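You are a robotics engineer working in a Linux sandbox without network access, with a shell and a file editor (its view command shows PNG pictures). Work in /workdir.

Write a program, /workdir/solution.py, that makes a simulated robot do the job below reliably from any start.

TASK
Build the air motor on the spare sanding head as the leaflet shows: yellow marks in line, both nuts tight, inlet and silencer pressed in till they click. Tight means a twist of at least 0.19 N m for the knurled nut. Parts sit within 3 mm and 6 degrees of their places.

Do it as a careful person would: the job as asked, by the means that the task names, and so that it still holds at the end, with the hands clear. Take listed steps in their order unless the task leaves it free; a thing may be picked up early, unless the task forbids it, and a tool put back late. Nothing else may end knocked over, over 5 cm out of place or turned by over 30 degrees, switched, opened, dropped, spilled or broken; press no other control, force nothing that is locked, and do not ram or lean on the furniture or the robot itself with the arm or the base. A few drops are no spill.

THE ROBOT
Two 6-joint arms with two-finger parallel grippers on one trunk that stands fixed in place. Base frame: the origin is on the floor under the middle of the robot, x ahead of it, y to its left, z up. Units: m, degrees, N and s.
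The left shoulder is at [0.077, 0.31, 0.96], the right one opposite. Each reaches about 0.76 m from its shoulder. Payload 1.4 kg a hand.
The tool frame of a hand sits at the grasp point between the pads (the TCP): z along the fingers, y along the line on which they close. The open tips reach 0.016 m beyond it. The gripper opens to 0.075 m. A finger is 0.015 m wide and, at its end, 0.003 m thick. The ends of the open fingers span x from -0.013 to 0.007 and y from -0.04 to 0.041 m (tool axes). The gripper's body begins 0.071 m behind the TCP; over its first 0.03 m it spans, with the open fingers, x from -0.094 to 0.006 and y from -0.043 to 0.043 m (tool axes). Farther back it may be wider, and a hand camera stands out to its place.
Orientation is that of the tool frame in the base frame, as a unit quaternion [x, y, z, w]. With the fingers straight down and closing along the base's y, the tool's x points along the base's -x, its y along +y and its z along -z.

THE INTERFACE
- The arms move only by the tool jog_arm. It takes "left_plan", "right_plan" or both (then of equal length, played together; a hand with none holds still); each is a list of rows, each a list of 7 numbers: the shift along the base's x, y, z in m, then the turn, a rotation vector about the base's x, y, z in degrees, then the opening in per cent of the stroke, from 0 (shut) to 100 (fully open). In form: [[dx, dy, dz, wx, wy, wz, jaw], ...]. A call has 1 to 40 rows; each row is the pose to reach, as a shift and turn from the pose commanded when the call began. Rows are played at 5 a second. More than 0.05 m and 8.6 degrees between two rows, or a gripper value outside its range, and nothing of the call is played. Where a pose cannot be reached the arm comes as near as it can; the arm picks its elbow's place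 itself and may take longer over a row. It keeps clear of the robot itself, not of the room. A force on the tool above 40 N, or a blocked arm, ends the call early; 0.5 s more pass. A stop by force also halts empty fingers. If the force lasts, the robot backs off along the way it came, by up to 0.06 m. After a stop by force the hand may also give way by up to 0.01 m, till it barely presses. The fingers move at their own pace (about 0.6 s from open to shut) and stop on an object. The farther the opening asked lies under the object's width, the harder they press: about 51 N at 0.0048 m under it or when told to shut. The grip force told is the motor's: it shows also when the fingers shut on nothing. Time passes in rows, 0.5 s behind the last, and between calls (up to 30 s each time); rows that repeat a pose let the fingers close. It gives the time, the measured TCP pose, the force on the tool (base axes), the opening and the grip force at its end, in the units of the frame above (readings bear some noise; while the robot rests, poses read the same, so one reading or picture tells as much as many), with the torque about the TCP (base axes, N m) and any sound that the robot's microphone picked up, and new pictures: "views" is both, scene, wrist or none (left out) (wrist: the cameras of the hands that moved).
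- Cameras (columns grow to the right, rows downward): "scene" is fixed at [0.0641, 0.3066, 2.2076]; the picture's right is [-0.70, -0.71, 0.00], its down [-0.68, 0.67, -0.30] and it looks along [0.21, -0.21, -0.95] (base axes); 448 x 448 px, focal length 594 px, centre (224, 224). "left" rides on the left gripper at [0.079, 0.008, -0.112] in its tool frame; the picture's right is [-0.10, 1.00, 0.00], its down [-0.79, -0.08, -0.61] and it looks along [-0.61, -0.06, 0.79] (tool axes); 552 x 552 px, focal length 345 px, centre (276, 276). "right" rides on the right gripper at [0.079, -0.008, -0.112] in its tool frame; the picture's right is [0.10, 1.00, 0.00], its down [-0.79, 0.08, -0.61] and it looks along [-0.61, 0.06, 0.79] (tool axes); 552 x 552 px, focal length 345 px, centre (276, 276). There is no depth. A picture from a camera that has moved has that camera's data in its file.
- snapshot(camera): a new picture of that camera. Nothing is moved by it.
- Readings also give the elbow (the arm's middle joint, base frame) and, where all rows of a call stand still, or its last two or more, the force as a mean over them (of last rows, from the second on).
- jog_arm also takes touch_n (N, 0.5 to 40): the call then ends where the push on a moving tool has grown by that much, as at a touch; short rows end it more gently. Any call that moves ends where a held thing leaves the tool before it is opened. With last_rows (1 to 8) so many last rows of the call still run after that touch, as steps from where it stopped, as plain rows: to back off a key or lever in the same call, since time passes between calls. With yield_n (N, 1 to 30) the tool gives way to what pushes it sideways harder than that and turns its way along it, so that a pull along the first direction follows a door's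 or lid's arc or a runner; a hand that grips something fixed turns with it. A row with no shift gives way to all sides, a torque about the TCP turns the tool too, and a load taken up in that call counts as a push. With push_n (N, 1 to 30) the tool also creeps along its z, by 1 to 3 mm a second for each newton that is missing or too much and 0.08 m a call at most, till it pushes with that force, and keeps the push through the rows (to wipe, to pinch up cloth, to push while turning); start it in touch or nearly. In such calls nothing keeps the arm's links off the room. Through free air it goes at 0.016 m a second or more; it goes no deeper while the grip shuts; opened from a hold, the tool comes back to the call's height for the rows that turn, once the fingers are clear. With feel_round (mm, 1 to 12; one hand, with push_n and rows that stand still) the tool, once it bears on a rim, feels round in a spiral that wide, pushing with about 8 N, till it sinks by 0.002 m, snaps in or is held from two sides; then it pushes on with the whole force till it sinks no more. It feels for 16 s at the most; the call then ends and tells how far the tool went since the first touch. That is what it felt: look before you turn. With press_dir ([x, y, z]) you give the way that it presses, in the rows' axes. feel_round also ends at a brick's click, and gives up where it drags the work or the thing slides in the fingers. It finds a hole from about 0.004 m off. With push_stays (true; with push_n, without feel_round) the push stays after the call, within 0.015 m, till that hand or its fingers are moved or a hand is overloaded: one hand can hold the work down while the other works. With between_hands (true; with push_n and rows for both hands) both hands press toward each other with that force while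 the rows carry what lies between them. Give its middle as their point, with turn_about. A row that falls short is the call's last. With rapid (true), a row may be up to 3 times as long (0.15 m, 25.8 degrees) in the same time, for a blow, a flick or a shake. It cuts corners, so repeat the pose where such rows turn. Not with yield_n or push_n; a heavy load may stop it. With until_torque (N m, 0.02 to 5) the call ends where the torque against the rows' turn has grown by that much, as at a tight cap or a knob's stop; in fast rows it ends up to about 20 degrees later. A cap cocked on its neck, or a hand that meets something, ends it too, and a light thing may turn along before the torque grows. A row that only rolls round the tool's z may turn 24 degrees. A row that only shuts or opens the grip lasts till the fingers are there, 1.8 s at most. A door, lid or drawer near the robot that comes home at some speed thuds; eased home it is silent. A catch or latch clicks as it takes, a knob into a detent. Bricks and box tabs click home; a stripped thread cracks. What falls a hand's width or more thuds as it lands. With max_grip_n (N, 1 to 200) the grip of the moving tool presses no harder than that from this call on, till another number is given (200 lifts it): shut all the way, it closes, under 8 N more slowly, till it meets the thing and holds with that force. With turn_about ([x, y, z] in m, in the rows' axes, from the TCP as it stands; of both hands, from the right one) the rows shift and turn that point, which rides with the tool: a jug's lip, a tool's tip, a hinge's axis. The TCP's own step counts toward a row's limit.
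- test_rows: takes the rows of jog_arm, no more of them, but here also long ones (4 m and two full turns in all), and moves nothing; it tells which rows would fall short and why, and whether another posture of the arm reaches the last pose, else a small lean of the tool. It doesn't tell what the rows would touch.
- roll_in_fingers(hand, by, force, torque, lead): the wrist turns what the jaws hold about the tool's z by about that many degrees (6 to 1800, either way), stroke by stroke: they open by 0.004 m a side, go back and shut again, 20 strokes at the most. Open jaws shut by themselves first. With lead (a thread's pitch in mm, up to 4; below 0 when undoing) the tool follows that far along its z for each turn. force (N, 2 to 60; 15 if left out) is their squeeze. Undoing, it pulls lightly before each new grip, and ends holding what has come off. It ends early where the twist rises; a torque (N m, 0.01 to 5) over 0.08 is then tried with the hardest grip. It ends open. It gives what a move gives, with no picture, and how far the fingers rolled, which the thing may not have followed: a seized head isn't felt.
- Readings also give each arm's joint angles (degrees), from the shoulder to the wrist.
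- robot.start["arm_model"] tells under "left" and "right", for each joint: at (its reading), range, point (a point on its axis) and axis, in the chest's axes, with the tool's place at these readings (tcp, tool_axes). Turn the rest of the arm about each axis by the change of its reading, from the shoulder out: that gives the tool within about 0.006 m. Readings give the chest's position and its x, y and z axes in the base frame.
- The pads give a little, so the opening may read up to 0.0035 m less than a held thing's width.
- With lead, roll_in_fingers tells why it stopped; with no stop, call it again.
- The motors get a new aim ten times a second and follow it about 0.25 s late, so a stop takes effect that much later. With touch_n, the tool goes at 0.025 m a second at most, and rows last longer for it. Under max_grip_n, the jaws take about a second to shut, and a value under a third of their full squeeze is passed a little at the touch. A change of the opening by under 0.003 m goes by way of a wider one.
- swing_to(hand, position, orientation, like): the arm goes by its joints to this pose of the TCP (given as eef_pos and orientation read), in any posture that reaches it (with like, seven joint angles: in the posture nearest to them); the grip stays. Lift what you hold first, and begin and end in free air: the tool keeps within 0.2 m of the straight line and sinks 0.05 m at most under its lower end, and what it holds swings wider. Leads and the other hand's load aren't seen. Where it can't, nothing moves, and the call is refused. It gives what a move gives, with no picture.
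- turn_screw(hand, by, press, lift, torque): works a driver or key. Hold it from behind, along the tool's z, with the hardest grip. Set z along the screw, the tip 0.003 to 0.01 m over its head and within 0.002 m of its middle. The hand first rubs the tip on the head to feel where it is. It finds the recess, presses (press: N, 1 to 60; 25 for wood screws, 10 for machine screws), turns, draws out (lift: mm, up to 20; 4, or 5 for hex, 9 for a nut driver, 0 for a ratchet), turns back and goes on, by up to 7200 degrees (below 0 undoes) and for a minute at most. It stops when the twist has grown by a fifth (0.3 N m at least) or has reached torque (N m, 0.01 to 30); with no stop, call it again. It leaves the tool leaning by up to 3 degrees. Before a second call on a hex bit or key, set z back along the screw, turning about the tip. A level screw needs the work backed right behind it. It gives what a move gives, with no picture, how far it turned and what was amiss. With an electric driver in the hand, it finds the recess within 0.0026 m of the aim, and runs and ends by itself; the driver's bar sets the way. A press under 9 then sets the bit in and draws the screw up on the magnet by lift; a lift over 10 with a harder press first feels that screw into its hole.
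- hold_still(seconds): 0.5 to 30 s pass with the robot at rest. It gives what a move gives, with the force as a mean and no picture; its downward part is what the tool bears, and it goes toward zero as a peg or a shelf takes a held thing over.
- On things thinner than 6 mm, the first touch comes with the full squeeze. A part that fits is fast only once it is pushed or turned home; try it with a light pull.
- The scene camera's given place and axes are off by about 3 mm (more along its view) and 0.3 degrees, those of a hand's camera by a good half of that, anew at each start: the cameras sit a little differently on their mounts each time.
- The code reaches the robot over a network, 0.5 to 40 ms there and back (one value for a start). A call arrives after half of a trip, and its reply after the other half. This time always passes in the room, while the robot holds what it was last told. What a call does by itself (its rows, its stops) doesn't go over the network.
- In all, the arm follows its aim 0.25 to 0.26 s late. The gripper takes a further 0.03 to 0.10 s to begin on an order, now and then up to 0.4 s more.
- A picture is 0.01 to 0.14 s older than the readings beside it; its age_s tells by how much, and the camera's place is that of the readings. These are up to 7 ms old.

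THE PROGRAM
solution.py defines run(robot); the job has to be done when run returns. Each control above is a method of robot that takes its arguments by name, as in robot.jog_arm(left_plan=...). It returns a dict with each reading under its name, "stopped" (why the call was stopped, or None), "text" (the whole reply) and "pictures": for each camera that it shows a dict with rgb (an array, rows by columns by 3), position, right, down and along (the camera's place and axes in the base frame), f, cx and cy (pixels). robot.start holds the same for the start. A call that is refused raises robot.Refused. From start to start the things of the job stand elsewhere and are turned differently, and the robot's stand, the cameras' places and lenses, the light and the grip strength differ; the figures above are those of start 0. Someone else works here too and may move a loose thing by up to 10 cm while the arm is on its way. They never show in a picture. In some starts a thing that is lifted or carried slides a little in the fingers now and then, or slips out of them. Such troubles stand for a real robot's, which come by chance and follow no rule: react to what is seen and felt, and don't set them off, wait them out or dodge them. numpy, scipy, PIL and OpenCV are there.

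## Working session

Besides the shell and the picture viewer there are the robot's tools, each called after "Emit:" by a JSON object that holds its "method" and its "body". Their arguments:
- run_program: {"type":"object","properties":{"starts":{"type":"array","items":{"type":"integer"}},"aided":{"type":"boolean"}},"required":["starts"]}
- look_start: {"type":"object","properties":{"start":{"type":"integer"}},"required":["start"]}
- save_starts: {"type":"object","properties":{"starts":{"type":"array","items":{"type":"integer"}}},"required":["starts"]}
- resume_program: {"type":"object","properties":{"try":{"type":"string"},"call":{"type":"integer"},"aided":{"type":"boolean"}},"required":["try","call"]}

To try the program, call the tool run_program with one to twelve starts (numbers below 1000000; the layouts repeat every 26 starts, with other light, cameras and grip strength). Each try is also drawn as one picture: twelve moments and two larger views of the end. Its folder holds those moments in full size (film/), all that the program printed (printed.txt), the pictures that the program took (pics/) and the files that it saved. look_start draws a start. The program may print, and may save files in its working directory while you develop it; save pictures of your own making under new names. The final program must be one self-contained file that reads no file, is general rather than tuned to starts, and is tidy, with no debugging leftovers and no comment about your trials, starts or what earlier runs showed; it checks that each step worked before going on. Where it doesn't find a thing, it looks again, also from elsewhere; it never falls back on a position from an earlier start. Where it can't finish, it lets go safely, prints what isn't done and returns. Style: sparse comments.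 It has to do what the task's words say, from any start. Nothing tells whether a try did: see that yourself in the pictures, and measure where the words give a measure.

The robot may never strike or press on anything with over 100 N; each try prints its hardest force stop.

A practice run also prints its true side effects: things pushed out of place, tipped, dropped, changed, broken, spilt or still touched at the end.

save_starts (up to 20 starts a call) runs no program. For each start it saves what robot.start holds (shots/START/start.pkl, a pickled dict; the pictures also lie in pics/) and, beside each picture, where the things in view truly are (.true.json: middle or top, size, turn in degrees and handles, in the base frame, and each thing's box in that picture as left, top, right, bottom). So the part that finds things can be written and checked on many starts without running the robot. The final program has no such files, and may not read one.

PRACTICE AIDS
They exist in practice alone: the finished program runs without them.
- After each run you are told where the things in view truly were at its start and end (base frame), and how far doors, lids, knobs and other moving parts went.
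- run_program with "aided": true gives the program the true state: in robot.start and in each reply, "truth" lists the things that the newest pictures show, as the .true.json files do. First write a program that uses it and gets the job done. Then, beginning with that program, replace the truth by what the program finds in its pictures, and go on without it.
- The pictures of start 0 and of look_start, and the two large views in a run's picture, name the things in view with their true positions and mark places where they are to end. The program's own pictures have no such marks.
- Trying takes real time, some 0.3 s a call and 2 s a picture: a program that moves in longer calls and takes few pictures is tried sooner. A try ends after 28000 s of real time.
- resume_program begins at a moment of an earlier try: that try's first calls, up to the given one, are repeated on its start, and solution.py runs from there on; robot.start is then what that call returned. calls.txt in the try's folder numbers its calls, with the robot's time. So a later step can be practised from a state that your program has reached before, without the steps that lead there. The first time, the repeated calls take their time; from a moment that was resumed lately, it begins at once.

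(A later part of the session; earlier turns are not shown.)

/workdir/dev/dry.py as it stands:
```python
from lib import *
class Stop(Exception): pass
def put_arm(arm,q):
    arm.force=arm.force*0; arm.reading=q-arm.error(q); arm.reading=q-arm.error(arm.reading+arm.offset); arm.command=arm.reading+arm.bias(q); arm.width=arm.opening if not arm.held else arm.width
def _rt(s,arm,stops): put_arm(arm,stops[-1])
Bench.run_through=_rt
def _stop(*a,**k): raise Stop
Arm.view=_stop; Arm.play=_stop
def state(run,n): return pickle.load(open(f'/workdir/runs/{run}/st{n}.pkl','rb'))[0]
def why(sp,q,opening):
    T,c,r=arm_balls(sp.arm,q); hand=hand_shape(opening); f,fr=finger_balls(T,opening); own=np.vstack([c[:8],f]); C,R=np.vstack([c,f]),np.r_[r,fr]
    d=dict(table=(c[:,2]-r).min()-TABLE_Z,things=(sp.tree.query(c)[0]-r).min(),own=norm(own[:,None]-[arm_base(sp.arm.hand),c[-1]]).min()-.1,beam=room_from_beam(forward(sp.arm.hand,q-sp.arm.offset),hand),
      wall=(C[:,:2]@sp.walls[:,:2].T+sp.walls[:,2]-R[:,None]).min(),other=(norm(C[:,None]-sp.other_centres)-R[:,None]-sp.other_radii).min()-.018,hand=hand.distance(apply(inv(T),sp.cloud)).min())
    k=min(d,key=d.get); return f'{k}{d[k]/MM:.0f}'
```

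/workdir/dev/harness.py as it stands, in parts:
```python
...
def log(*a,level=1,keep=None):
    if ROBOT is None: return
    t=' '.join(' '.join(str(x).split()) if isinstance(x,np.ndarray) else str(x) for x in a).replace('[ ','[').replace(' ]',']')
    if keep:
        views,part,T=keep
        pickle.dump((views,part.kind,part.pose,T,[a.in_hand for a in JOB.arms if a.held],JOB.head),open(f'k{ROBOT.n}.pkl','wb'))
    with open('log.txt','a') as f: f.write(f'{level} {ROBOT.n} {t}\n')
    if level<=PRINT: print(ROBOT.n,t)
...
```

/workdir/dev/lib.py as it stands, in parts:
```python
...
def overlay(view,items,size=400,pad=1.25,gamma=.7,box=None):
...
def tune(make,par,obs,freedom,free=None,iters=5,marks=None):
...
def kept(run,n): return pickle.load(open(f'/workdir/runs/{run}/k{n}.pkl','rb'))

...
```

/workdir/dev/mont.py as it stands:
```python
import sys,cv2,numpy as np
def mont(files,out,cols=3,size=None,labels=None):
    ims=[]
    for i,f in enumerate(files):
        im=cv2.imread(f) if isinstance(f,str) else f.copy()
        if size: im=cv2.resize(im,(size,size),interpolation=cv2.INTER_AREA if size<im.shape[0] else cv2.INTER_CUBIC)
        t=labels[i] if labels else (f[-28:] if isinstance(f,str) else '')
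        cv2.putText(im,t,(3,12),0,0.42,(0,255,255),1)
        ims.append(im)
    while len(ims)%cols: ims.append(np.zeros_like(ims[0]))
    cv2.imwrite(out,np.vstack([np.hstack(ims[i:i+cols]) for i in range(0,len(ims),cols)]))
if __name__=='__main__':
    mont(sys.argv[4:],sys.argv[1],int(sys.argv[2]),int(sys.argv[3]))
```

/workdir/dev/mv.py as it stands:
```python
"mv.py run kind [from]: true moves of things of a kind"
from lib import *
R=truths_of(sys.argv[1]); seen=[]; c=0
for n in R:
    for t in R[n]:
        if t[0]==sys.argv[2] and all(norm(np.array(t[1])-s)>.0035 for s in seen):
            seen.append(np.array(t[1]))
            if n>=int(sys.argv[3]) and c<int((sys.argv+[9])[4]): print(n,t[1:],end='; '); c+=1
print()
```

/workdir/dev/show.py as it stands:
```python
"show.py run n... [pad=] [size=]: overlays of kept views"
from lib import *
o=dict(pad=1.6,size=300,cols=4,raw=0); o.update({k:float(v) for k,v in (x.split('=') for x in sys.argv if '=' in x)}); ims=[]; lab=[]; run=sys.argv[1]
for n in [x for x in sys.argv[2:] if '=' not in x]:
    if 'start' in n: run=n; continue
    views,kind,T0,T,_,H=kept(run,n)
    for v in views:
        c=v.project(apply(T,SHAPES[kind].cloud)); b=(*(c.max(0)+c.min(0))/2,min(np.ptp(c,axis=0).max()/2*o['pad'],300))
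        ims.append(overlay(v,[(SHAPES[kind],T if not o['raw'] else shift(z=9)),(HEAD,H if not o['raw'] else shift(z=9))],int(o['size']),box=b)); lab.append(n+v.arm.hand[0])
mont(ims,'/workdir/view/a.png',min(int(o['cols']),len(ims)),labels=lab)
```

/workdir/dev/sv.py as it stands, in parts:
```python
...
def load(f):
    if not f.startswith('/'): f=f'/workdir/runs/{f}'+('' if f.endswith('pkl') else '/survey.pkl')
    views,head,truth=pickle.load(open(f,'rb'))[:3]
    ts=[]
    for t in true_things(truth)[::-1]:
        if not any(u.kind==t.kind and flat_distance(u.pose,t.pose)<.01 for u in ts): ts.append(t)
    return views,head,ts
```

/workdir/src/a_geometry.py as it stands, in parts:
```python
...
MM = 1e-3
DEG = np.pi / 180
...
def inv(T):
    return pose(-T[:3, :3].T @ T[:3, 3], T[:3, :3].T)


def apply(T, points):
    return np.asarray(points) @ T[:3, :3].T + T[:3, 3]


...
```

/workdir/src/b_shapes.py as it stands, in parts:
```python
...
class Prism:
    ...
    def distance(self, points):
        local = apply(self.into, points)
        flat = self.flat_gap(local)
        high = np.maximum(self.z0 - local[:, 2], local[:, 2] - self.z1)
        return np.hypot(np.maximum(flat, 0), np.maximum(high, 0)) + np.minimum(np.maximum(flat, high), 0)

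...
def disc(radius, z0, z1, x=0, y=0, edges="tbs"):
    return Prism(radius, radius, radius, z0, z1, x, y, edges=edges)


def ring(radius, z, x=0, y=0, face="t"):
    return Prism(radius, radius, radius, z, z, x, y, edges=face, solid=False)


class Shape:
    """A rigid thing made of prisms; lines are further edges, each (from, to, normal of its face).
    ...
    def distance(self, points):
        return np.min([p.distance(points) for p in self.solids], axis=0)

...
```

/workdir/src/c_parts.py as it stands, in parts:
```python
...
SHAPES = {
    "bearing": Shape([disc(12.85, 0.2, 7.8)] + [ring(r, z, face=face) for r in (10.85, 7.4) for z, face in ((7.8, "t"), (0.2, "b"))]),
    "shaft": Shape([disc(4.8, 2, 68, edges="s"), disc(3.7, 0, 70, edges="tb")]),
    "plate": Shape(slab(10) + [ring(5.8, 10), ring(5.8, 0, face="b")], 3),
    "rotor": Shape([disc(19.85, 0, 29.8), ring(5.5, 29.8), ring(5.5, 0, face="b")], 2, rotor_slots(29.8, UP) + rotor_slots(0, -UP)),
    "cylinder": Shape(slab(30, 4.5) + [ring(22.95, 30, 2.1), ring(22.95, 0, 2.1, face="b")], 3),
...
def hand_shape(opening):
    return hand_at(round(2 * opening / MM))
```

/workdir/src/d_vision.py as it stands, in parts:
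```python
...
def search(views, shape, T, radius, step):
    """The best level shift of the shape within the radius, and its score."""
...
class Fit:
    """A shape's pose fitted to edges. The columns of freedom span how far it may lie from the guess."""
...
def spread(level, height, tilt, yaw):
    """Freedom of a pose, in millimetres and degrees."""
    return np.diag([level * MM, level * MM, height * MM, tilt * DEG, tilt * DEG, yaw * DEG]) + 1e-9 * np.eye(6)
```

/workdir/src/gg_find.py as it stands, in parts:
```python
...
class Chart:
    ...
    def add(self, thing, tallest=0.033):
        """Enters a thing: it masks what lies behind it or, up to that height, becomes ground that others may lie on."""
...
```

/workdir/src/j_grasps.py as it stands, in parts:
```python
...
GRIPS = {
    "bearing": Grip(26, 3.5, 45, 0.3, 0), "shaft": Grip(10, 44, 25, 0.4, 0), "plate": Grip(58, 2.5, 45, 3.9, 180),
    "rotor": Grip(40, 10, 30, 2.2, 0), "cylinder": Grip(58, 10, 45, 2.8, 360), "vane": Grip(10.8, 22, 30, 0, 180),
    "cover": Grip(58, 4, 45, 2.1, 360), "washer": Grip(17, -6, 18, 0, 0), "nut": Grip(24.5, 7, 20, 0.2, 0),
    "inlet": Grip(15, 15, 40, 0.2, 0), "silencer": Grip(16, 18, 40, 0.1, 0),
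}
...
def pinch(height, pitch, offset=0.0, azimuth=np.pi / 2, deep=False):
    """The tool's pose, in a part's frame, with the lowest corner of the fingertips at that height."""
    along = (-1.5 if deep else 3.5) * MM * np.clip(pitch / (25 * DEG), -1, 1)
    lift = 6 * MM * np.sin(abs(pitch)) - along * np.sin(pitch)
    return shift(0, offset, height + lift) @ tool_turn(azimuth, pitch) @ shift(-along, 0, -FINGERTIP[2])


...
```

View /workdir/view/a.png

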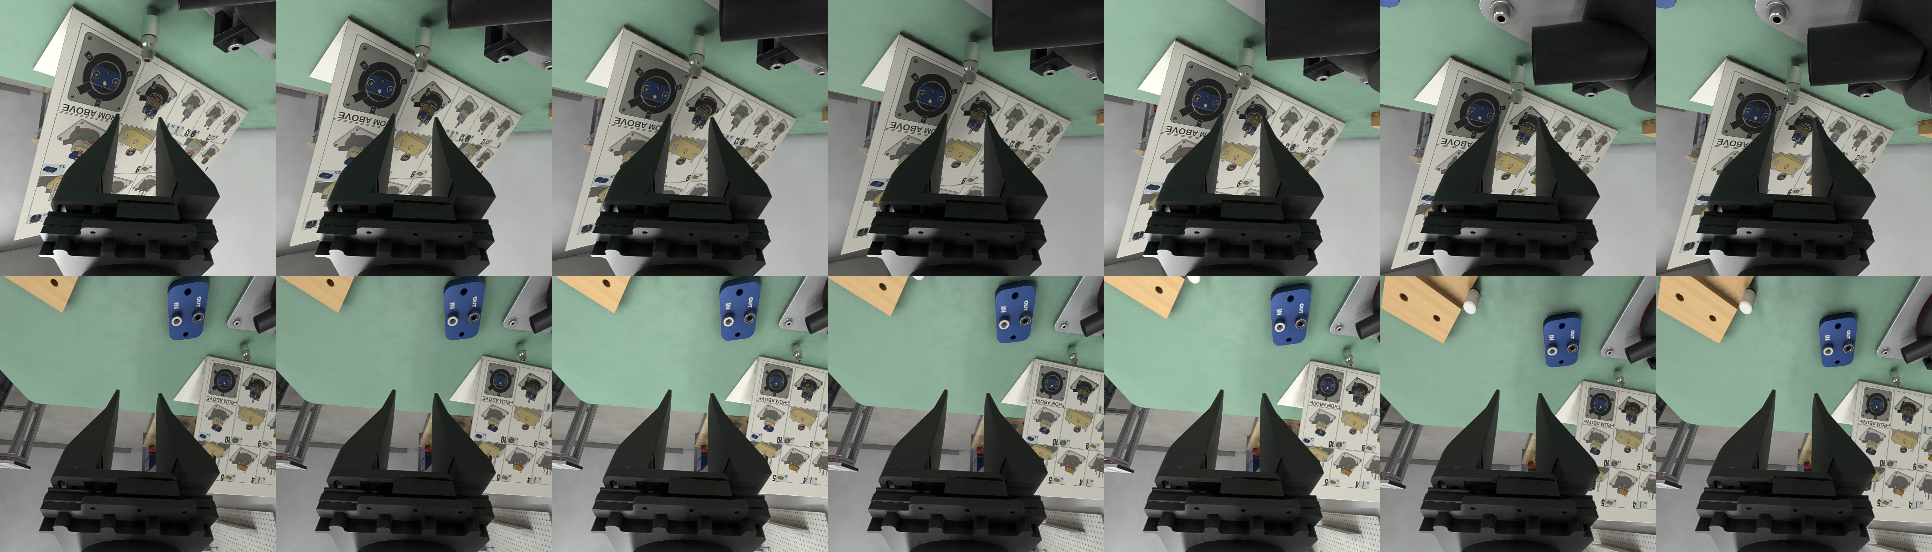

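```bash
cd /workdir/dev; cat > t.py <<'E'
from lib import *
H=hand_shape(0)
for kind,z0,z1 in (('inlet',12,26),('shaft',0,70),('silencer',12,47),('rotor',0,30),('nut',5,18),('bearing',0,8)):
    print(kind)
    for p in (-35,-20,0,20,35,45,60):
        for deep in (True,False):
            if deep and kind in('nut','bearing'): continue
            T=pinch(GRIPS[kind].height*MM,p*DEG,0,0,deep); z=np.arange(z0,z1,.5)
            print('  ',p,deep,[int((H.distance(apply(inv(T),np.c_[0*z+d,0*z+.5,z]*MM))<0).sum()/2) for d in range(-12,13,2)])
E
python3 t.py | head -46; for r in 107 87; do grep -B9 "missed the shaft" ../runs/037_start$r/log.txt | grep -v "^4" | cut -c1-110; python3 mv.py 037_start$r shaft 0 4; done
```

```text
inlet
   -35 True [0, 0, 0, 0, 0, 3, 6, 7, 8, 10, 10, 10, 9]
   -35 False [0, 0, 0, 3, 6, 7, 8, 10, 10, 10, 9, 8, 8]
   -20 True [0, 0, 0, 0, 1, 7, 8, 8, 9, 10, 10, 9, 8]
   -20 False [0, 0, 0, 6, 7, 8, 9, 10, 10, 9, 8, 6, 5]
   0 True [0, 0, 0, 8, 10, 10, 10, 10, 10, 10, 8, 6, 3]
   0 False [0, 0, 0, 8, 10, 10, 10, 10, 10, 10, 8, 6, 3]
   20 True [0, 2, 7, 10, 9, 8, 8, 7, 6, 3, 0, 0, 0]
   20 False [0, 0, 0, 2, 8, 10, 9, 8, 7, 7, 6, 2, 0]
   35 True [2, 5, 8, 10, 8, 7, 6, 4, 3, 0, 0, 0, 0]
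   35 False [0, 0, 2, 5, 8, 10, 8, 7, 6, 4, 3, 0, 0]
   45 True [4, 6, 8, 10, 8, 6, 4, 2, 0, 0, 0, 0, 0]
   45 False [0, 2, 4, 6, 8, 10, 8, 6, 4, 2, 0, 0, 0]
   60 True [6, 7, 8, 9, 10, 6, 3, 0, 0, 0, 0, 0, 0]
   60 False [4, 5, 7, 8, 9, 10, 7, 4, 0, 0, 0, 0, 0]
shaft
   -35 True [0, 0, 0, 0, 0, 3, 7, 11, 15, 20, 23, 25, 24]
   -35 False [0, 0, 0, 3, 7, 12, 15, 20, 23, 25, 24, 23, 23]
   -20 True [0, 0, 0, 0, 1, 7, 13, 19, 24, 25, 25, 24, 23]
   -20 False [0, 0, 0, 6, 12, 19, 24, 25, 25, 24, 23, 21, 20]
   0 True [0, 0, 0, 23, 25, 25, 25, 25, 25, 25, 23, 21, 18]
   0 False [0, 0, 0, 23, 25, 25, 25, 25, 25, 25, 23, 21, 18]
   20 True [11, 17, 22, 25, 24, 23, 23, 22, 21, 18, 11, 5, 0]
   20 False [1, 6, 12, 17, 23, 25, 24, 23, 22, 22, 21, 17, 11]
   35 True [17, 20, 23, 25, 23, 22, 21, 19, 18, 0, 0, 0, 0]
   35 False [11, 14, 17, 20, 23, 25, 23, 22, 21, 19, 18, 0, 0]
   45 True [19, 21, 23, 25, 23, 21, 19, 12, 0, 0, 0, 0, 0]
   45 False [15, 17, 19, 21, 23, 25, 23, 21, 19, 8, 0, 0, 0]
   60 True [21, 22, 23, 24, 25, 17, 9, 1, 0, 0, 0, 0, 0]
   60 False [19, 20, 22, 23, 24, 25, 19, 11, 3, 0, 0, 0, 0]
silencer
   -35 True [0, 0, 0, 0, 0, 3, 7, 11, 15, 20, 23, 25, 27]
   -35 False [0, 0, 0, 3, 7, 12, 15, 20, 23, 26, 27, 26, 26]
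   -20 True [0, 0, 0, 0, 1, 7, 13, 19, 25, 28, 28, 27, 26]
   -20 False [0, 0, 0, 6, 12, 19, 25, 28, 28, 27, 26, 24, 23]
   0 True [0, 0, 0, 22, 28, 28, 28, 28, 28, 28, 26, 24, 21]
   0 False [0, 0, 0, 22, 28, 28, 28, 28, 28, 28, 26, 24, 21]
   20 True [14, 20, 25, 28, 27, 26, 26, 25, 24, 21, 14, 8, 2]
   20 False [4, 9, 15, 20, 26, 28, 27, 26, 25, 25, 24, 20, 14]
   35 True [20, 23, 26, 28, 26, 25, 24, 22, 21, 0, 0, 0, 0]
   35 False [14, 17, 20, 23, 26, 28, 26, 25, 24, 22, 21, 0, 0]
   45 True [22, 24, 26, 28, 26, 24, 22, 12, 0, 0, 0, 0, 0]
   45 False [18, 20, 22, 24, 26, 28, 26, 24, 22, 8, 0, 0, 0]
   60 True [24, 25, 26, 27, 25, 17, 9, 1, 0, 0, 0, 0, 0]
   60 False [22, 23, 25, 26, 27, 27, 19, 11, 3, 0, 0, 0, 0]
rotor
0 99 FETCH shaft [0.661 0.244 0.746] left 1.78 pitch 45
2 101   relocate shaft [1.2 0.1 0. 0.4 1.8 0.] 0.78 66
2 102    land [0.15 -0.17 -0.16 0.22 0.31 -0.09] [0.7 2.6 2.2] q3 76
2 103   relocate shaft [0.5 0.2 -0.1 0.3 0.4 0.] 0.9 62
1 103   pick miss [-0.6 -2.8 -2.7] [-0.1 0.5 -0.3]
2 104    land [0.3 -0.12 0.29 -0.41 -0.04 0.04] [0. 1.2 -1.] q3 76
2 105   relocate shaft [0.4 0. -0.1 0.1 0.4 0.] 0.85 62
1 105   pick miss [0.3 -2. 1.] [0.2 0.5 -0.3]
1 106   width 0.3 40.0
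0 108 TROUBLE the fingers missed the shaft
--
0 146 FETCH shaft [0.663 0.243 0.746] left 1.78 pitch 45
2 148   relocate shaft [0.9 -0.2 0. 0.2 1.1 -0.] 0.86 66
2 149    land [-0.26 0.08 -0.46 -0.08 0.31 0.1] [2.5 -2. 2.4] q3 76
2 150   relocate shaft [0.4 0.1 -0.1 -0.2 -0.4 -0.] 0.92 62
1 150   pick miss [-3.2 3. -2.8] [-0.4 0.1 0.]
2 151    land [-0.18 0.04 -0.37 0.16 -0.12 0.2] [-0.4 -1.2 0.] q3 78
2 152   relocate shaft [0.5 0.1 -0. 0.2 0.2 0.] 0.74 62
1 152   pick miss [0.8 1.2 0.] [0.5 0.3 0.2]
1 153   width 0.1 0.1
0 155 TROUBLE the fingers missed the shaft
1 ([0.664, 0.241, 0.781], [0.746, 0.816], -82.0); 200 ([0.663, 0.241, 0.82], [0.785, 0.855], -92.0); 202 ([0.541, -0.059, 0.935], [0.9, 0.97], -113.0); 203 ([0.544, -0.054, 0.854], [0.819, 0.889], -113.0); 
2 95   relocate shaft [1.1 0.1 0. 0.7 1.2 -0.] 0.89 53
1 95   pick miss [2. -0.6 -3.1] [0.6 1.5 -0.]
2 96    land [0.21 -0.09 0.32 -0.25 0.05 0.09] [-0.1 2.9 -2.1] q3 74
2 97   relocate shaft [0.9 -0. -0. 0.5 1.2 -0.] 0.88 53
1 97   pick miss [1.9 -2.8 2.2] [0.5 1.2 -0.2]
2 98    land [0.03 -0. 0.16 -0.19 0.19 -0.04] [0.4 -0.5 -0.8] q3 71
1 98   pick miss [-0.4 0.5 0.8] [-0.1 0. -0.2]
0 99 STOP stopped in row 2 (left hand): the held thing left the tool; the commanded pose is now the measured o
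1 101   width 0.0 42.1
0 103 TROUBLE the fingers missed the shaft
1 ([0.696, 0.252, 0.781], [0.746, 0.816], -91.0); 150 ([0.697, 0.253, 0.821], [0.785, 0.856], -97.0); 152 ([0.495, -0.005, 0.94], [0.904, 0.975], -92.0); 153 ([0.493, -0.002, 0.851], [0.816, 0.887], -91.0); 
```

```bash
cd /workdir/dev; cat ed.py; cat plan.py; (V=1 BG=1 timeout 560 python3 plan.py > /tmp/plan_before.txt 2>&1 &) ; cat > t.py <<'E'
from lib import *
import re
out=[]
for d in sorted(glob.glob('/workdir/runs/03[57]_start*')):
    for f in glob.glob(d+'/k*.pkl'):
        out.append((d.split('/')[-1],int(os.path.basename(f)[1:-4])))
idx={}
for d in sorted(glob.glob('/workdir/runs/03[57]_start*')):
    step=None; run=d.split('/')[-1]
    for l in open(d+'/log.txt'):
        w=l.split()
        if len(w)>3 and w[2]=='STEP': step=int(w[3])
        if step in (19,20) and len(w)>3 and w[2] in('relocate','held') and w[0]!='4': idx.setdefault((step,w[2]),[]).append((run,int(w[1]),float(w[-2])))
pickle.dump(idx,open('fit_idx.pkl','wb'))
for k,v in idx.items(): print(k,len(v),np.percentile([x[2] for x in v],[0,10,50,90]))
ims=[]
seen=set()
for run,n,s in idx[19,'relocate']:
    if run in seen: continue
    seen.add(run); views,kind,T0,T,_,H=kept(run,n); v=views[0]
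    if kind=='inlet' and len(ims)<12: ims.append(overlay(v,[(SHAPES[kind],T)],440,1.15)[:,110:330].copy())
mont(ims,'/workdir/view/a.png',6)
E
sleep 5; python3 t.py
```

```text
import re
def sub(f,a,b):
    f='/workdir/'+(f if '/' in f else __import__('glob').glob(f'/workdir/src/{f}_*')[0][9:]); s=open(f).read(); assert s.count(a)==1,(f,s.count(a),a); open(f,'w').write(s.replace(a,b))
def put(f,text):
    "replaces the def/class whose header begins text (same indent), or appends it"
    f=__import__('glob').glob(f'/workdir/src/{f}_*')[0]; s=open(f).read(); text=text.strip('\n')+'\n'
    ind,kind,name=re.match(r'( *)(def|class) (\w+)',text).groups()
    ms=list(re.finditer(rf'^{ind}{kind} {name}\b.*\n(?:\n*{ind} +.*\n)*',s,re.M)); assert len(ms)<2,name
    s=s[:ms[0].start()]+text+s[ms[0].end():] if ms else s.rstrip('\n')+('\n\n' if ind else '\n\n\n')+text
    open(f,'w').write(s)
def cut(f,name):
    f=__import__('glob').glob(f'/workdir/src/{f}_*')[0]; s=open(f).read()
    m=re.search(rf'\n*^( *)(?:def|class) {name}\b.*\n(?:\n*\1 +.*\n)*',s,re.M); open(f,'w').write(s[:m.start()]+'\n'+s[m.end():])
"dry planning of all steps on true layouts"
from lay import *
import dry, lib
from dry import put_arm
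OUT=[]
def lg(*a,level=1,keep=None):
    if a[0] in('RAKE','DETOUR','ASIDE') or a[0]=='FETCH' and a[4]<.75: OUT.append(' '.join(' '.join(str(x).split()) for x in (a if V else a[:2]+a[3:5]*(a[0]=='FETCH'))).replace('0.','.'))
lib.log=lg; V=os.environ.get('V')
def pick(s,part,g): g.arm.held=part; g.arm.in_hand=inv(g.tool)@part.pose
def put_down(s,arm,place): arm.held.pose=place.best(s.space(arm),inv(arm.in_hand),5)[1]; arm.held=None
TR=[]
def travel(s,*a,**k): raise dry.Stop
_r=Job.rake
def rake(s,arm,part):
    try: return _r(s,arm,part)
    except dry.Stop: part.pose=s.expect; TR.append(Thing(part.kind,part.pose)); return True
def insert(s,place):
    arm=s.fetch(place); p=arm.held; p.pose=place.pose; p.built=True; arm.held=None
    if p.kind=='rotor': p.pose=p.pose@rot_z(-88*DEG)
    if p.kind=='vane':
        for t in s.built('rotor')+s.built('vane'): t.pose=place.onward[0]@t.pose
    raise dry.Stop
Job.pick,Job.put_down,Job.rake,Job.travel,Job.insert=pick,put_down,rake,travel,insert
def run_plan(J):
    OUT.clear(); TR.clear()
    for i,st in enumerate(J.steps().values()):
        try: st()
        except dry.Stop: pass
        except Failure as e: OUT.append(f'FAIL {i} {e}'); break
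    return ('\n   ' if V else '; ').join(OUT)
if __name__=='__main__':
    ims=[]
    for s in [int(x) for x in sys.argv[1:]] or range(26):
        t=time.time(); r=run_plan(fake(s)); print(s,round(time.time()-t),r,flush=True); ims.append(topview(fake(s),TR,400))
    mont(ims,'/workdir/view/a.png',3)
(19, 'relocate') 67 [0.    0.376 0.66  0.808]
(19, 'held') 38 [0.54  0.597 0.685 0.72 ]
(20, 'relocate') 32 [0.77  0.791 0.85  0.929]
(20, 'held') 29 [0.55  0.638 0.73  0.834]
```

View /workdir/view/a.png

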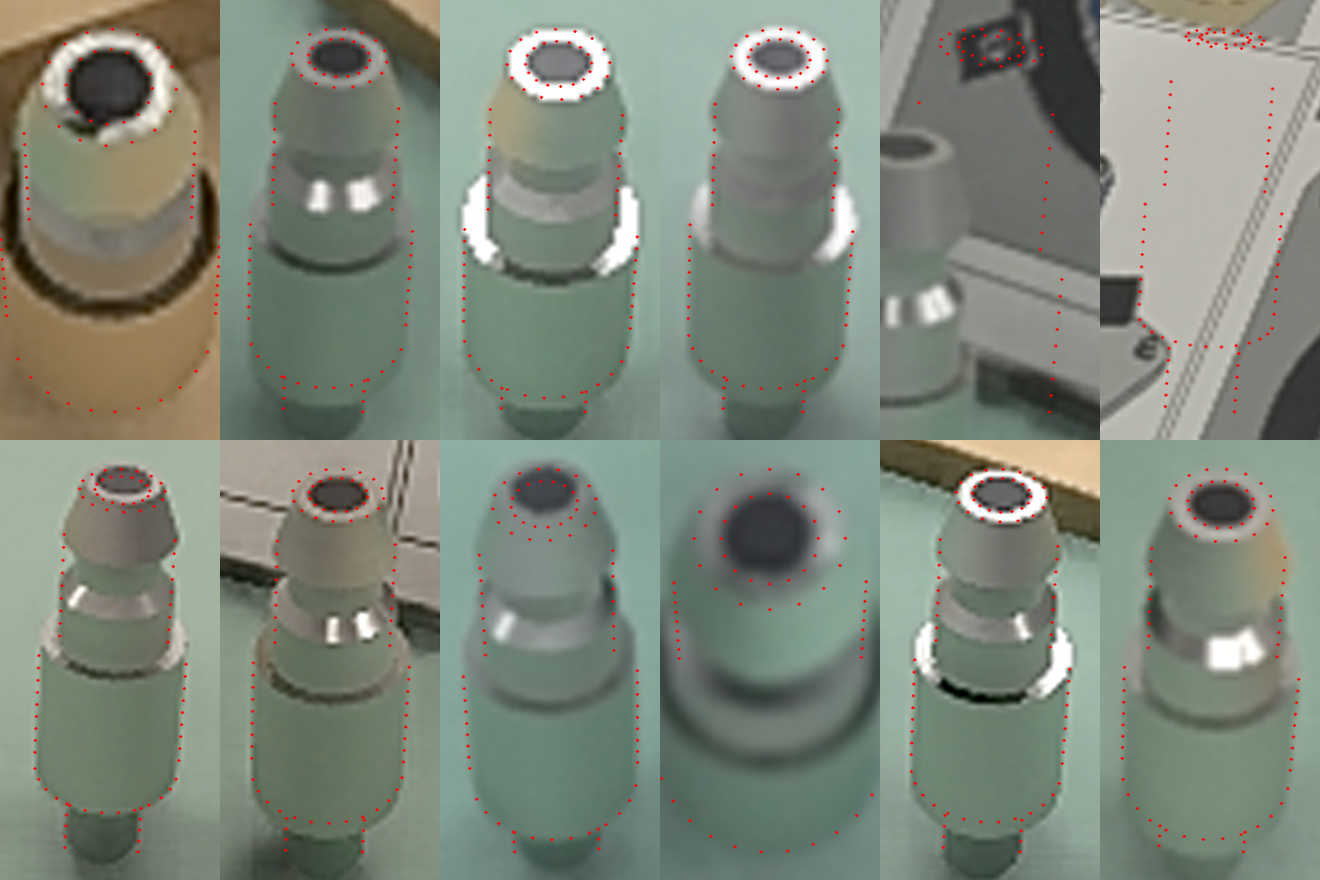

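```bash
cd /workdir/dev; cat > t.py <<'E'
from lib import *
idx=pickle.load(open('fit_idx.pkl','rb'))
def make(r0,r1,z1,z2,r2,z3,r4,r5,r3):
    return Shape([disc(r0,0.2,z1,edges="bs"),disc(r1,z1,z2),disc(r2,z2,z3,edges="ts"),disc(r4,z3,44,edges="t"),disc(r3,36.5,39,edges="s"),ring(r5,44)],1.5)
obs=[]
for run,n,s in idx[19,'relocate'][::2]+idx[19,'held'][::2]:
    views,kind,T0,T,_,H=kept(run,n)
    if kind=='inlet' and s>.55: obs.append([views,T])
print(len(obs),np.percentile([Fit(o[0],SHAPES['inlet'],o[1],spread(2,2,.5,0)).support for o in obs],[0,10,50]))
par=tune(make,dict(r0=3.9,r1=7.5,z1=12,z2=26,r2=5.9,z3=31,r4=4.1,r5=2.7,r3=5.7),obs,spread(2,2,.5,0))
sh=make(**par)
mont([overlay(o[0][-1],[(sh,o[2])],440,1.15)[:,110:330].copy() for o in obs[::4][:12]],'/workdir/view/a.png',6)
E
python3 t.py
```

```text
42 [0.52633303 0.60269541 0.67946233]
{'r0': 3.83, 'r1': 7.4, 'z1': 10.25, 'z2': 26.04, 'r2': 5.91, 'z3': 31.99, 'r4': 4.01, 'r5': 2.65, 'r3': 5.73} support [0.54 0.81]
```

View /workdir/view/a.png

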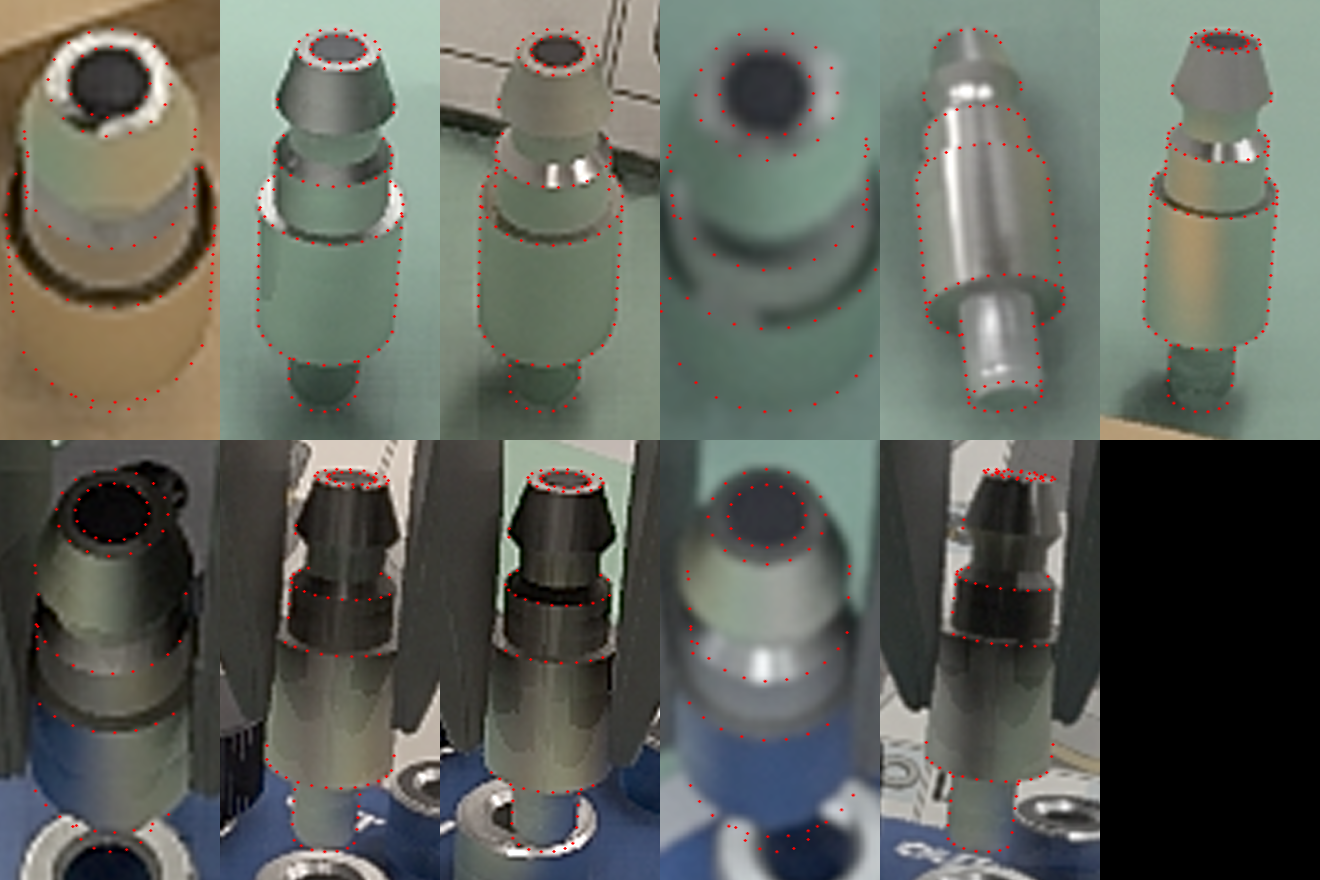

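```bash
cd /workdir/dev; cat > t.py <<'E'
from lib import *
idx=pickle.load(open('fit_idx.pkl','rb'))
def make(r0,r1,z1,z2,r2,z3,r3):
    return Shape([disc(r0,0.2,z1,edges="bs"),disc(r1,z1,z2,edges="tbs"),disc(r2,z2,z3,edges="s"),disc(r3,z3,48,edges="t")],1.5)
obs=[]
for run,n,s in idx[20,'relocate']+idx[20,'held'][::2]:
    views,kind,T0,T,_,H=kept(run,n)
    if kind=='silencer' and s>.55: obs.append([views,T])
print(len(obs),np.percentile([Fit(o[0],SHAPES['silencer'],o[1],spread(2,2,.5,0)).support for o in obs],[0,10,50]))
par=tune(make,dict(r0=3.9,r1=8.2,z1=10.5,z2=16,r2=7.9,z3=46.5,r3=7),obs,spread(2,2,.5,0))
sh=make(**par)
mont([overlay(o[0][-1],[(sh,o[2])],440,1.15)[:,110:330].copy() for o in obs[::4][:12]],'/workdir/view/a.png',6)
E
python3 t.py; cat /tmp/plan_before.txt | wc -l
```

```text
46 [0.64148391 0.70034823 0.82955517]
{'r0': 3.56, 'r1': 7.93, 'z1': 10.49, 'z2': 15.37, 'r2': 7.98, 'z3': 46.5, 'r3': 7.01} support [0.59 0.77]
6
```

View /workdir/view/a.png

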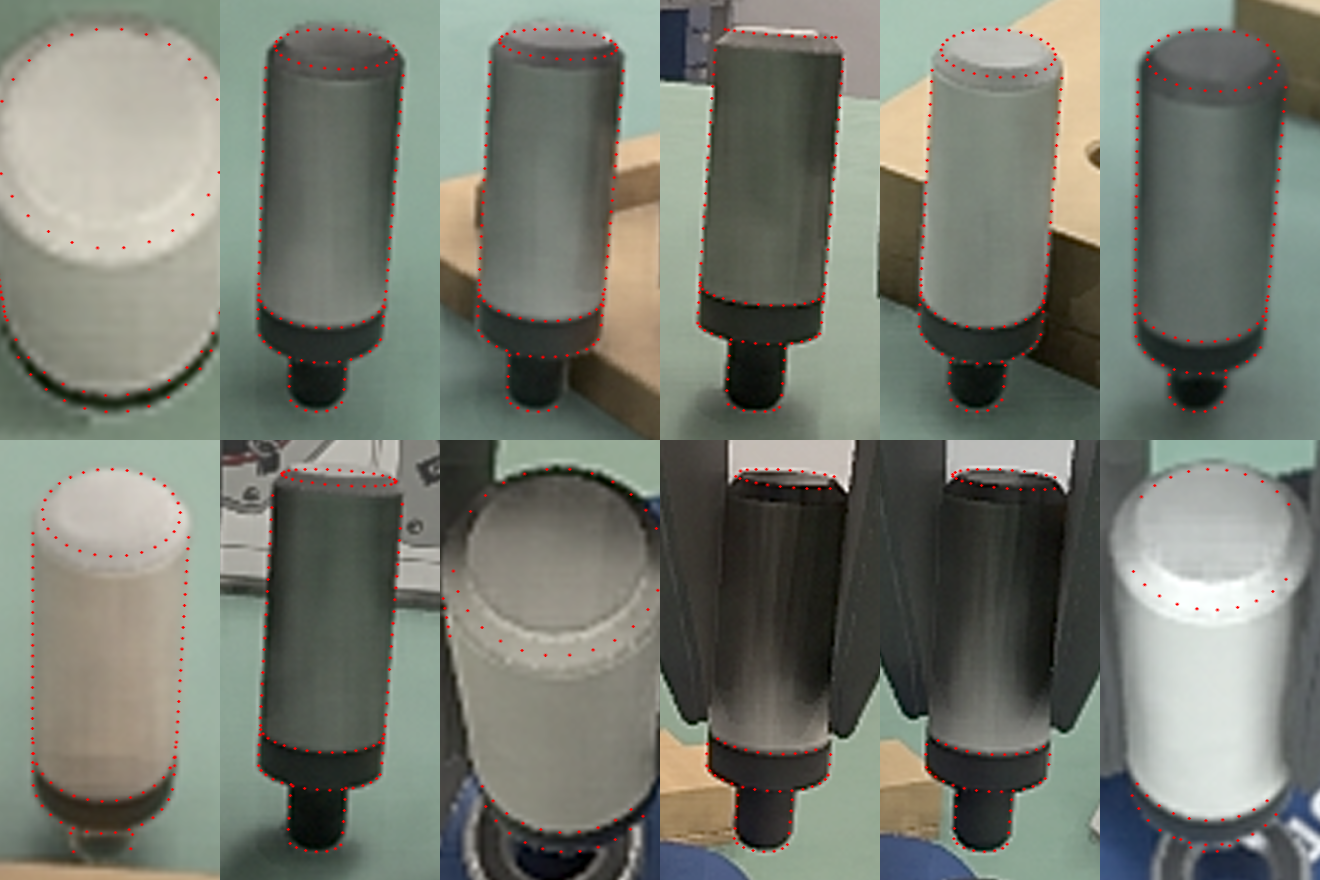

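```bash
cd /workdir/dev; cat > t.py <<'E'
from lib import *
idx=pickle.load(open('fit_idx.pkl','rb'))
obs=[]
for run,n,s in idx[20,'relocate']+idx[20,'held'][::2]:
    views,kind,T0,T,_,H=kept(run,n)
    if kind=='silencer' and s>.55: obs.append([views,T])
for z3,r3,z4,z2 in ((46,6,48,15),(45.8,6,47.8,15),(46,5.6,48,15),(45.5,6,47.6,15),(46,6,48,15.4)):
    sh=Shape([disc(3.7,.3,10,edges="bs"),disc(7.9,10,z2),disc(7.9,z2,z3,edges="ts"),disc(r3,z3,z4,edges="t")],1.5)
    print(z3,r3,z4,z2,np.percentile([Fit(o[0],sh,o[1],spread(2,2,.5,0)).support for o in obs],[0,10,50]).round(2))
E
python3 t.py; cat /tmp/plan_before.txt; cat ../src/a_geometry.py | sed -n 1,181p | grep -n -A14 "def toppled"; ./lg 037_start98 700 775 1 | cut -c1-150
```

```text
46 6 48 15 [0.63 0.72 0.85]
45.8 6 47.8 15 [0.57 0.73 0.85]
46 5.6 48 15 [0.63 0.72 0.84]
45.5 6 47.6 15 [0.47 0.66 0.84]
46 6 48 15.4 [0.52 0.7  0.83]
0 9 
1 17 DETOUR cylinder [.398 .262 .74 ] [.36 .26] 0 left 1.67
   DETOUR cover [ .309 -.397 .74 ] [ .34 -.42] 0 right 1.59
   FETCH nut [.534 .009 .75 ] left .35 pitch 40
2 7 DETOUR cylinder [.443 .34 .74 ] [ .37 -.18] 0 left 1.36
   DETOUR cover [ .622 -.226 .74 ] [ .37 -.22] 0 right 1.42
3 7 DETOUR cylinder [.593 .135 .74 ] [ .47 -.22] 0 left .71
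   DETOUR plate [.405 .126 .74 ] [ .39 -.28] 0 right 1.35
4 10 DETOUR cylinder [.555 .492 .74 ] [ .37 -.16] 0 left .74
   ASIDE inlet [ .473 -.206 .75 ] [ .41 -.16] right 1.87
   DETOUR plate [ .499 -.216 .74 ] [ .37 -.42] 0 right 1.01
   DETOUR cover [ .395 -.298 .74 ] [ .37 -.42] 0 right .97
   RAKE nut [ .742 -.328] -45 [ .763 -.332] [ .704 -.341] [ -4. 76. 55. . -8. -97.] expect [ .693 -.333] -55
108:def toppled(T):
109-    """By how many degrees a part at rest has fallen over: not at all, onto a nut's rim, or flat."""
110-    return min((0, NUT_LEAN, 90), key=lambda angle: abs(angle * DEG - tilt_of(T)))
111-
112-
113-def flat_distance(A, B):
114-    return norm(A[:2, 3] - B[:2, 3])
115-
116-
117-# ---------------------------------------------------------------- kinematics
118-
119-UPPER_ARM, FOREARM, WRIST_LINK = 0.264, np.hypot(0.06, 0.245), 0.074
120-ELBOW_BEND = np.arctan2(0.06, 0.245)
121-TCP_OFFSET = np.array([0.044, 0.0, 0.1663])
122-DOWN = rot_y(np.pi)
702 stroke 15 -.0 56 [.01 .03 .12 .29] .06 34 .0239
707 inspect [-.1 .1 .1 -.3 0 127.4] .78 170
707 STEP 17 1410 None
707 FETCH nut [.27 -.29 .74] right 1.88 pitch -5
711 pick miss [1.7 .6 .9] [.1 -.1 -.3]
713 pick miss [.5 .2 .7] [.3 -.2 -.2]
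714 width 24.4 18.9
716 heard: thud
716 STOP stopped in row 12 (right hand): the held thing left the tool; the commanded pose is now the measured one []
718 TROUBLE the nut slipped out of the fingers
756 STOCK missing [] []
756 FETCH nut [.293 -.267 .74] right 1.88 pitch -5
760 pick miss [2.8 .5 -.4] [.1 -.1 -.4]
762 pick miss [.6 .7 -.7] [.1 .1 -.2]
763 width 23.5 18.6
768 engage [.6 .3 -5.4 3.1 2.3 0] 1.1
772 engage [3.1 3.4 7.2 1.1 -1. 0] 1.2
775 heard: thud
```

```bash
cd /workdir/dev; cat > eng.py <<'E'
import glob,re,sys,numpy as np
N='be sh pl ro cy va va va va va pl be co wa wa nu - nu - in si'.split(); S={}
for d in sorted(glob.glob(f'/workdir/runs/{sys.argv[1]}_start*')):
    last=None
    for l in open(d+'/log.txt'):
        w=l.split()
        if len(w)<3 or w[0]=='4': continue
        if w[2]=='STEP': step=int(w[3])
        if w[2]=='engage':
            m=np.array(re.search(r'\[(.*)\]',l)[1].split(),float)
            if m[2]>(4.2 if N[step]=='wa' else .8 if N[step]=='be' else 2.7 if N[step]=='nu' else 3.8): S.setdefault(N[step],[]).append((round(np.hypot(*m[:2]),1),m[2],d.split('/')[-1].replace('_start','/'),int(w[1])))
for k,v in S.items():
    v.sort(); print(k,len(v),np.percentile([x[0] for x in v],[50,90]).round(1),' '.join(f'{a}/{b}@{c}:{d}' for a,b,c,d in v[-5:]))
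E
python3 eng.py '03[57]'; for r in 79 84 106; do grep -B14 "TROUBLE the vane is not" ../runs/037_start$r/log.txt | grep -E "^[01]" | cut -c1-130; echo; done
```

```text
be 69 [1.  1.9] 2.3/3.4@037/95:403 2.4/7.0@037/95:407 2.6/2.3@037/95:399 2.6/2.6@035/70:463 3.0/3.9@037/98:501
sh 24 [0.9 1.2] 1.1/6.9@035/42:105 1.1/9.1@037/98:109 1.2/11.6@037/87:159 1.4/10.4@037/84:108 4.4/5.0@035/48:107
pl 47 [0.5 0.6] 0.7/13.3@035/48:130 0.7/13.6@035/66:544 0.9/10.3@037/94:127 6.4/8.4@035/80:145 6.4/9.2@035/80:464
ro 24 [1.2 6.1] 4.6/10.8@035/42:152 5.1/9.5@037/79:157 6.6/11.6@035/66:195 6.8/11.3@035/75:196 7.0/10.0@037/95:177
cy 24 [0.6 1. ] 0.7/10.4@035/77:218 0.7/12.2@037/107:298 1.1/11.7@035/42:190 1.4/5.6@037/106:212 5.4/9.9@035/80:210
va 108 [1.7 2.2] 2.4/13.6@037/94:302 2.5/14.0@035/73:267 2.5/14.6@035/80:421 2.6/12.4@037/85:268 3.9/10.9@035/80:322
co 24 [0.7 0.9] 0.8/8.6@037/106:514 0.8/10.6@037/94:434 0.9/9.5@035/76:508 5.8/9.6@035/80:521 14.2/7.6@037/106:510
wa 39 [0.7 1.5] 1.4/6.2@037/106:563 1.9/10.3@035/53:642 2.8/5.0@037/98:547 3.8/6.8@037/106:543 5.9/11.1@035/48:696
nu 34 [0.6 1. ] 0.9/5.4@037/98:593 1.0/5.2@035/77:745 1.4/5.2@037/94:632 2.5/4.6@037/87:706 4.6/7.2@037/98:772
in 13 [1.4 3.5] 2.4/5.3@037/90:743 2.4/9.2@037/86:841 3.0/7.3@035/75:860 3.6/4.2@037/84:966 5.3/10.9@035/77:1099
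si 12 [0.6 1.8] 0.7/6.9@037/79:1054 1.0/7.6@035/73:1286 1.3/9.0@037/78:797 1.9/10.6@035/77:1118 2.2/8.3@037/107:1014
1 248  engage [0.7 -1.2 9.9 -0.3 -0.7 1.3] 1.1
1 248   turn rotor -94 -72
1 256   inspect [0.2 -0.6 0.8 1.3 0.4 -0.4] 0.46 24
1 258   rotor -78 [0.08 0.02 0.03 0.26 0.99] [0.18 0.08 0.03 0.02 0.01]
0 258 TROUBLE the vane is not in its slot

1 324  engage [0.6 -0.9 3.5 0.1 -1.7 4.2] 0.6
1 324   turn rotor -83 -83
1 332   inspect [-0.1 -0.1 1.8 0.1 -0.1 0.1] 0.47 19
1 334   rotor -18 [0. 0.85 0.23 0.98 0.09] [0.01 0.06 0.06 0.02 0.07]
0 334 TROUBLE the vane is not in its slot

1 361  engage [0.4 -1.5 13.2 0.2 -1. 1.7] 0.7
1 361   turn rotor -88 0
1 369   inspect [0.1 -0.1 1.3 0. 0.2 0.] 0.73 26
1 371   rotor 66 [0.27 0.26 0.99 0.81 0.87] [0.2 0.18 0. 0.06 0.14]
0 371 TROUBLE the vane is not in its slot
```

```bash
cd /workdir/dev; for a in "79 225 300" "84 290 380" "106 335 415"; do set -- $a; ./lg 037_start$1 $2 $3 1 | grep -E "rotor|TROUB|STEP|STOCK|FETCH" | cut -c1-130; echo; done; python3 show.py 037_start79 258 037_start84 334 037_start106 371 size=330 pad=1.3 raw=1 cols=4
```

```text
231 rotor -22 [0 0 .04 1. .11] [.05 .02 .02 .02 .11]
231 STEP 6 386 None
231 FETCH vane [.466 .424 .747] left 1.84 pitch 20
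248 turn rotor -94 -72
258 rotor -78 [.08 .02 .03 .26 .99] [.18 .08 .03 .02 .01]
258 TROUBLE the vane is not in its slot
264 rotor -88 [.02 .13 .27 .87 1.] [.03 .02 0 .02 .06]
299 STOCK missing [] []
299 STEP 7 527 517.6
299 FETCH vane [.5 .42 .746] left 1.84 pitch 20

298 turn rotor -85 -81
308 rotor 61 [0 .99 1. 0 0] [.01 0 0 .11 .01]
308 STEP 7 655 None
308 FETCH vane [.549 .309 .746] left 1.74 pitch 45
324 turn rotor -83 -83
334 rotor -18 [0 .85 .23 .98 .09] [.01 .06 .06 .02 .07]
334 TROUBLE the vane is not in its slot
340 rotor -7 [.04 1. .83 1. 0] [.01 0 .01 .01 .01]
375 STOCK missing [] [('nut', .93, 51), ('inlet', .78, 0)]
375 STEP 8 818 682.9
375 FETCH vane [.452 .31 .746] left 1.69 pitch 45

337 rotor 56 [.99 .98 .98 0 .93] [0 .01 0 .1 .01]
337 STEP 9 651 None
337 FETCH vane [.658 .281 .745] left 1.23 pitch 45
361 turn rotor -88 0
371 rotor 66 [.27 .26 .99 .81 .87] [.2 .18 0 .06 .14]
371 TROUBLE the vane is not in its slot
377 rotor 62 [.57 .68 .99 .96 .96] [0 0 0 .05 .01]
412 STOCK missing [] []
412 STEP 10 831 719.3
```

View /workdir/view/a.png

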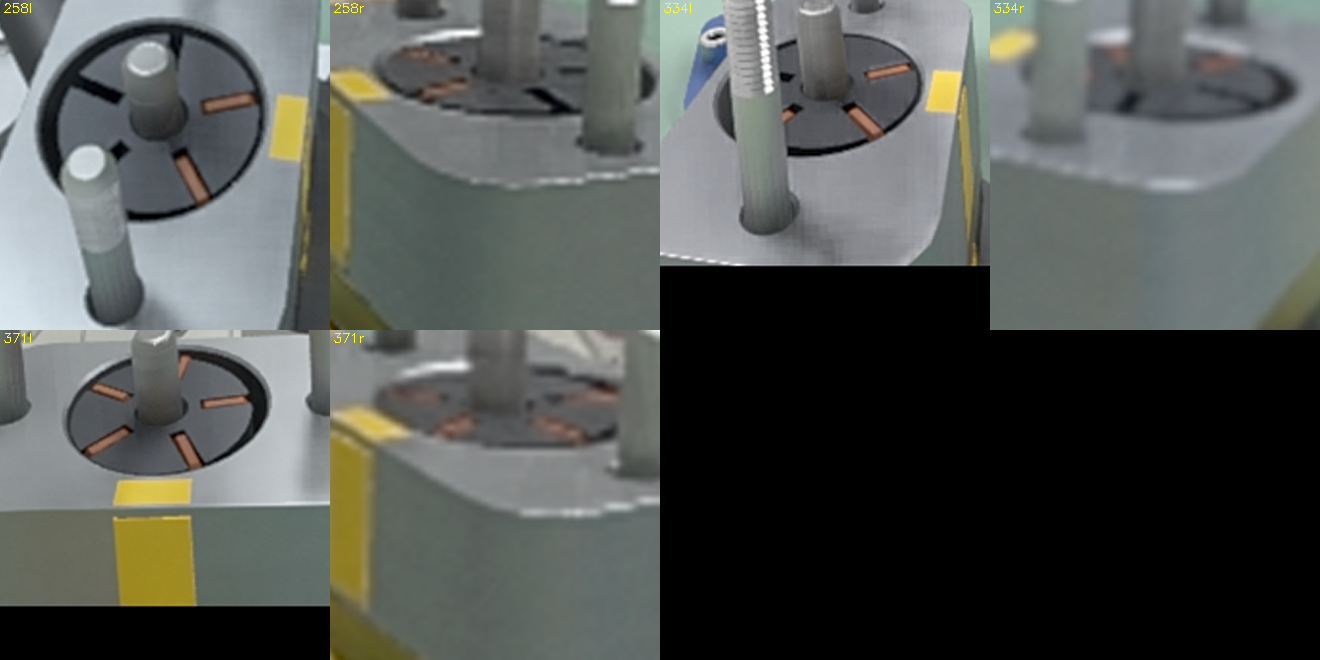

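```bash
cd /workdir/dev; for a in "79 256 258" "84 332 334" "106 369 377"; do set -- $a; ./lg 037_start$1 $2 $3 2 | cut -c1-130; echo; done; python3 show.py 037_start79 258 037_start84 334 037_start106 371 377 size=330 pad=1.3 cols=4
```

```text
256 inspect [.2 -.6 .8 1.3 .4 -.4] .46 24
258 mate [0 -.4 -.2 .2 0 13.7] .57 337
258 rotor -78 [.08 .02 .03 .26 .99] [.18 .08 .03 .02 .01]
258 TROUBLE the vane is not in its slot

332 inspect [-.1 -.1 1.8 .1 -.1 .1] .47 19
334 mate [-.4 -.4 .1 .1 -.1 18.6] .43 300
334 rotor -18 [0 .85 .23 .98 .09] [.01 .06 .06 .02 .07]
334 TROUBLE the vane is not in its slot

369 inspect [.1 -.1 1.3 0 .2 0] .73 26
371 mate [.1 .1 0 -.1 0 6.3] .47 371
371 rotor 66 [.27 .26 .99 .81 .87] [.2 .18 0 .06 .14]
371 TROUBLE the vane is not in its slot
377 mate [.3 .3 -.1 0 0 -3.9] .82 171
377 rotor 62 [.57 .68 .99 .96 .96] [0 0 0 .05 .01]
```

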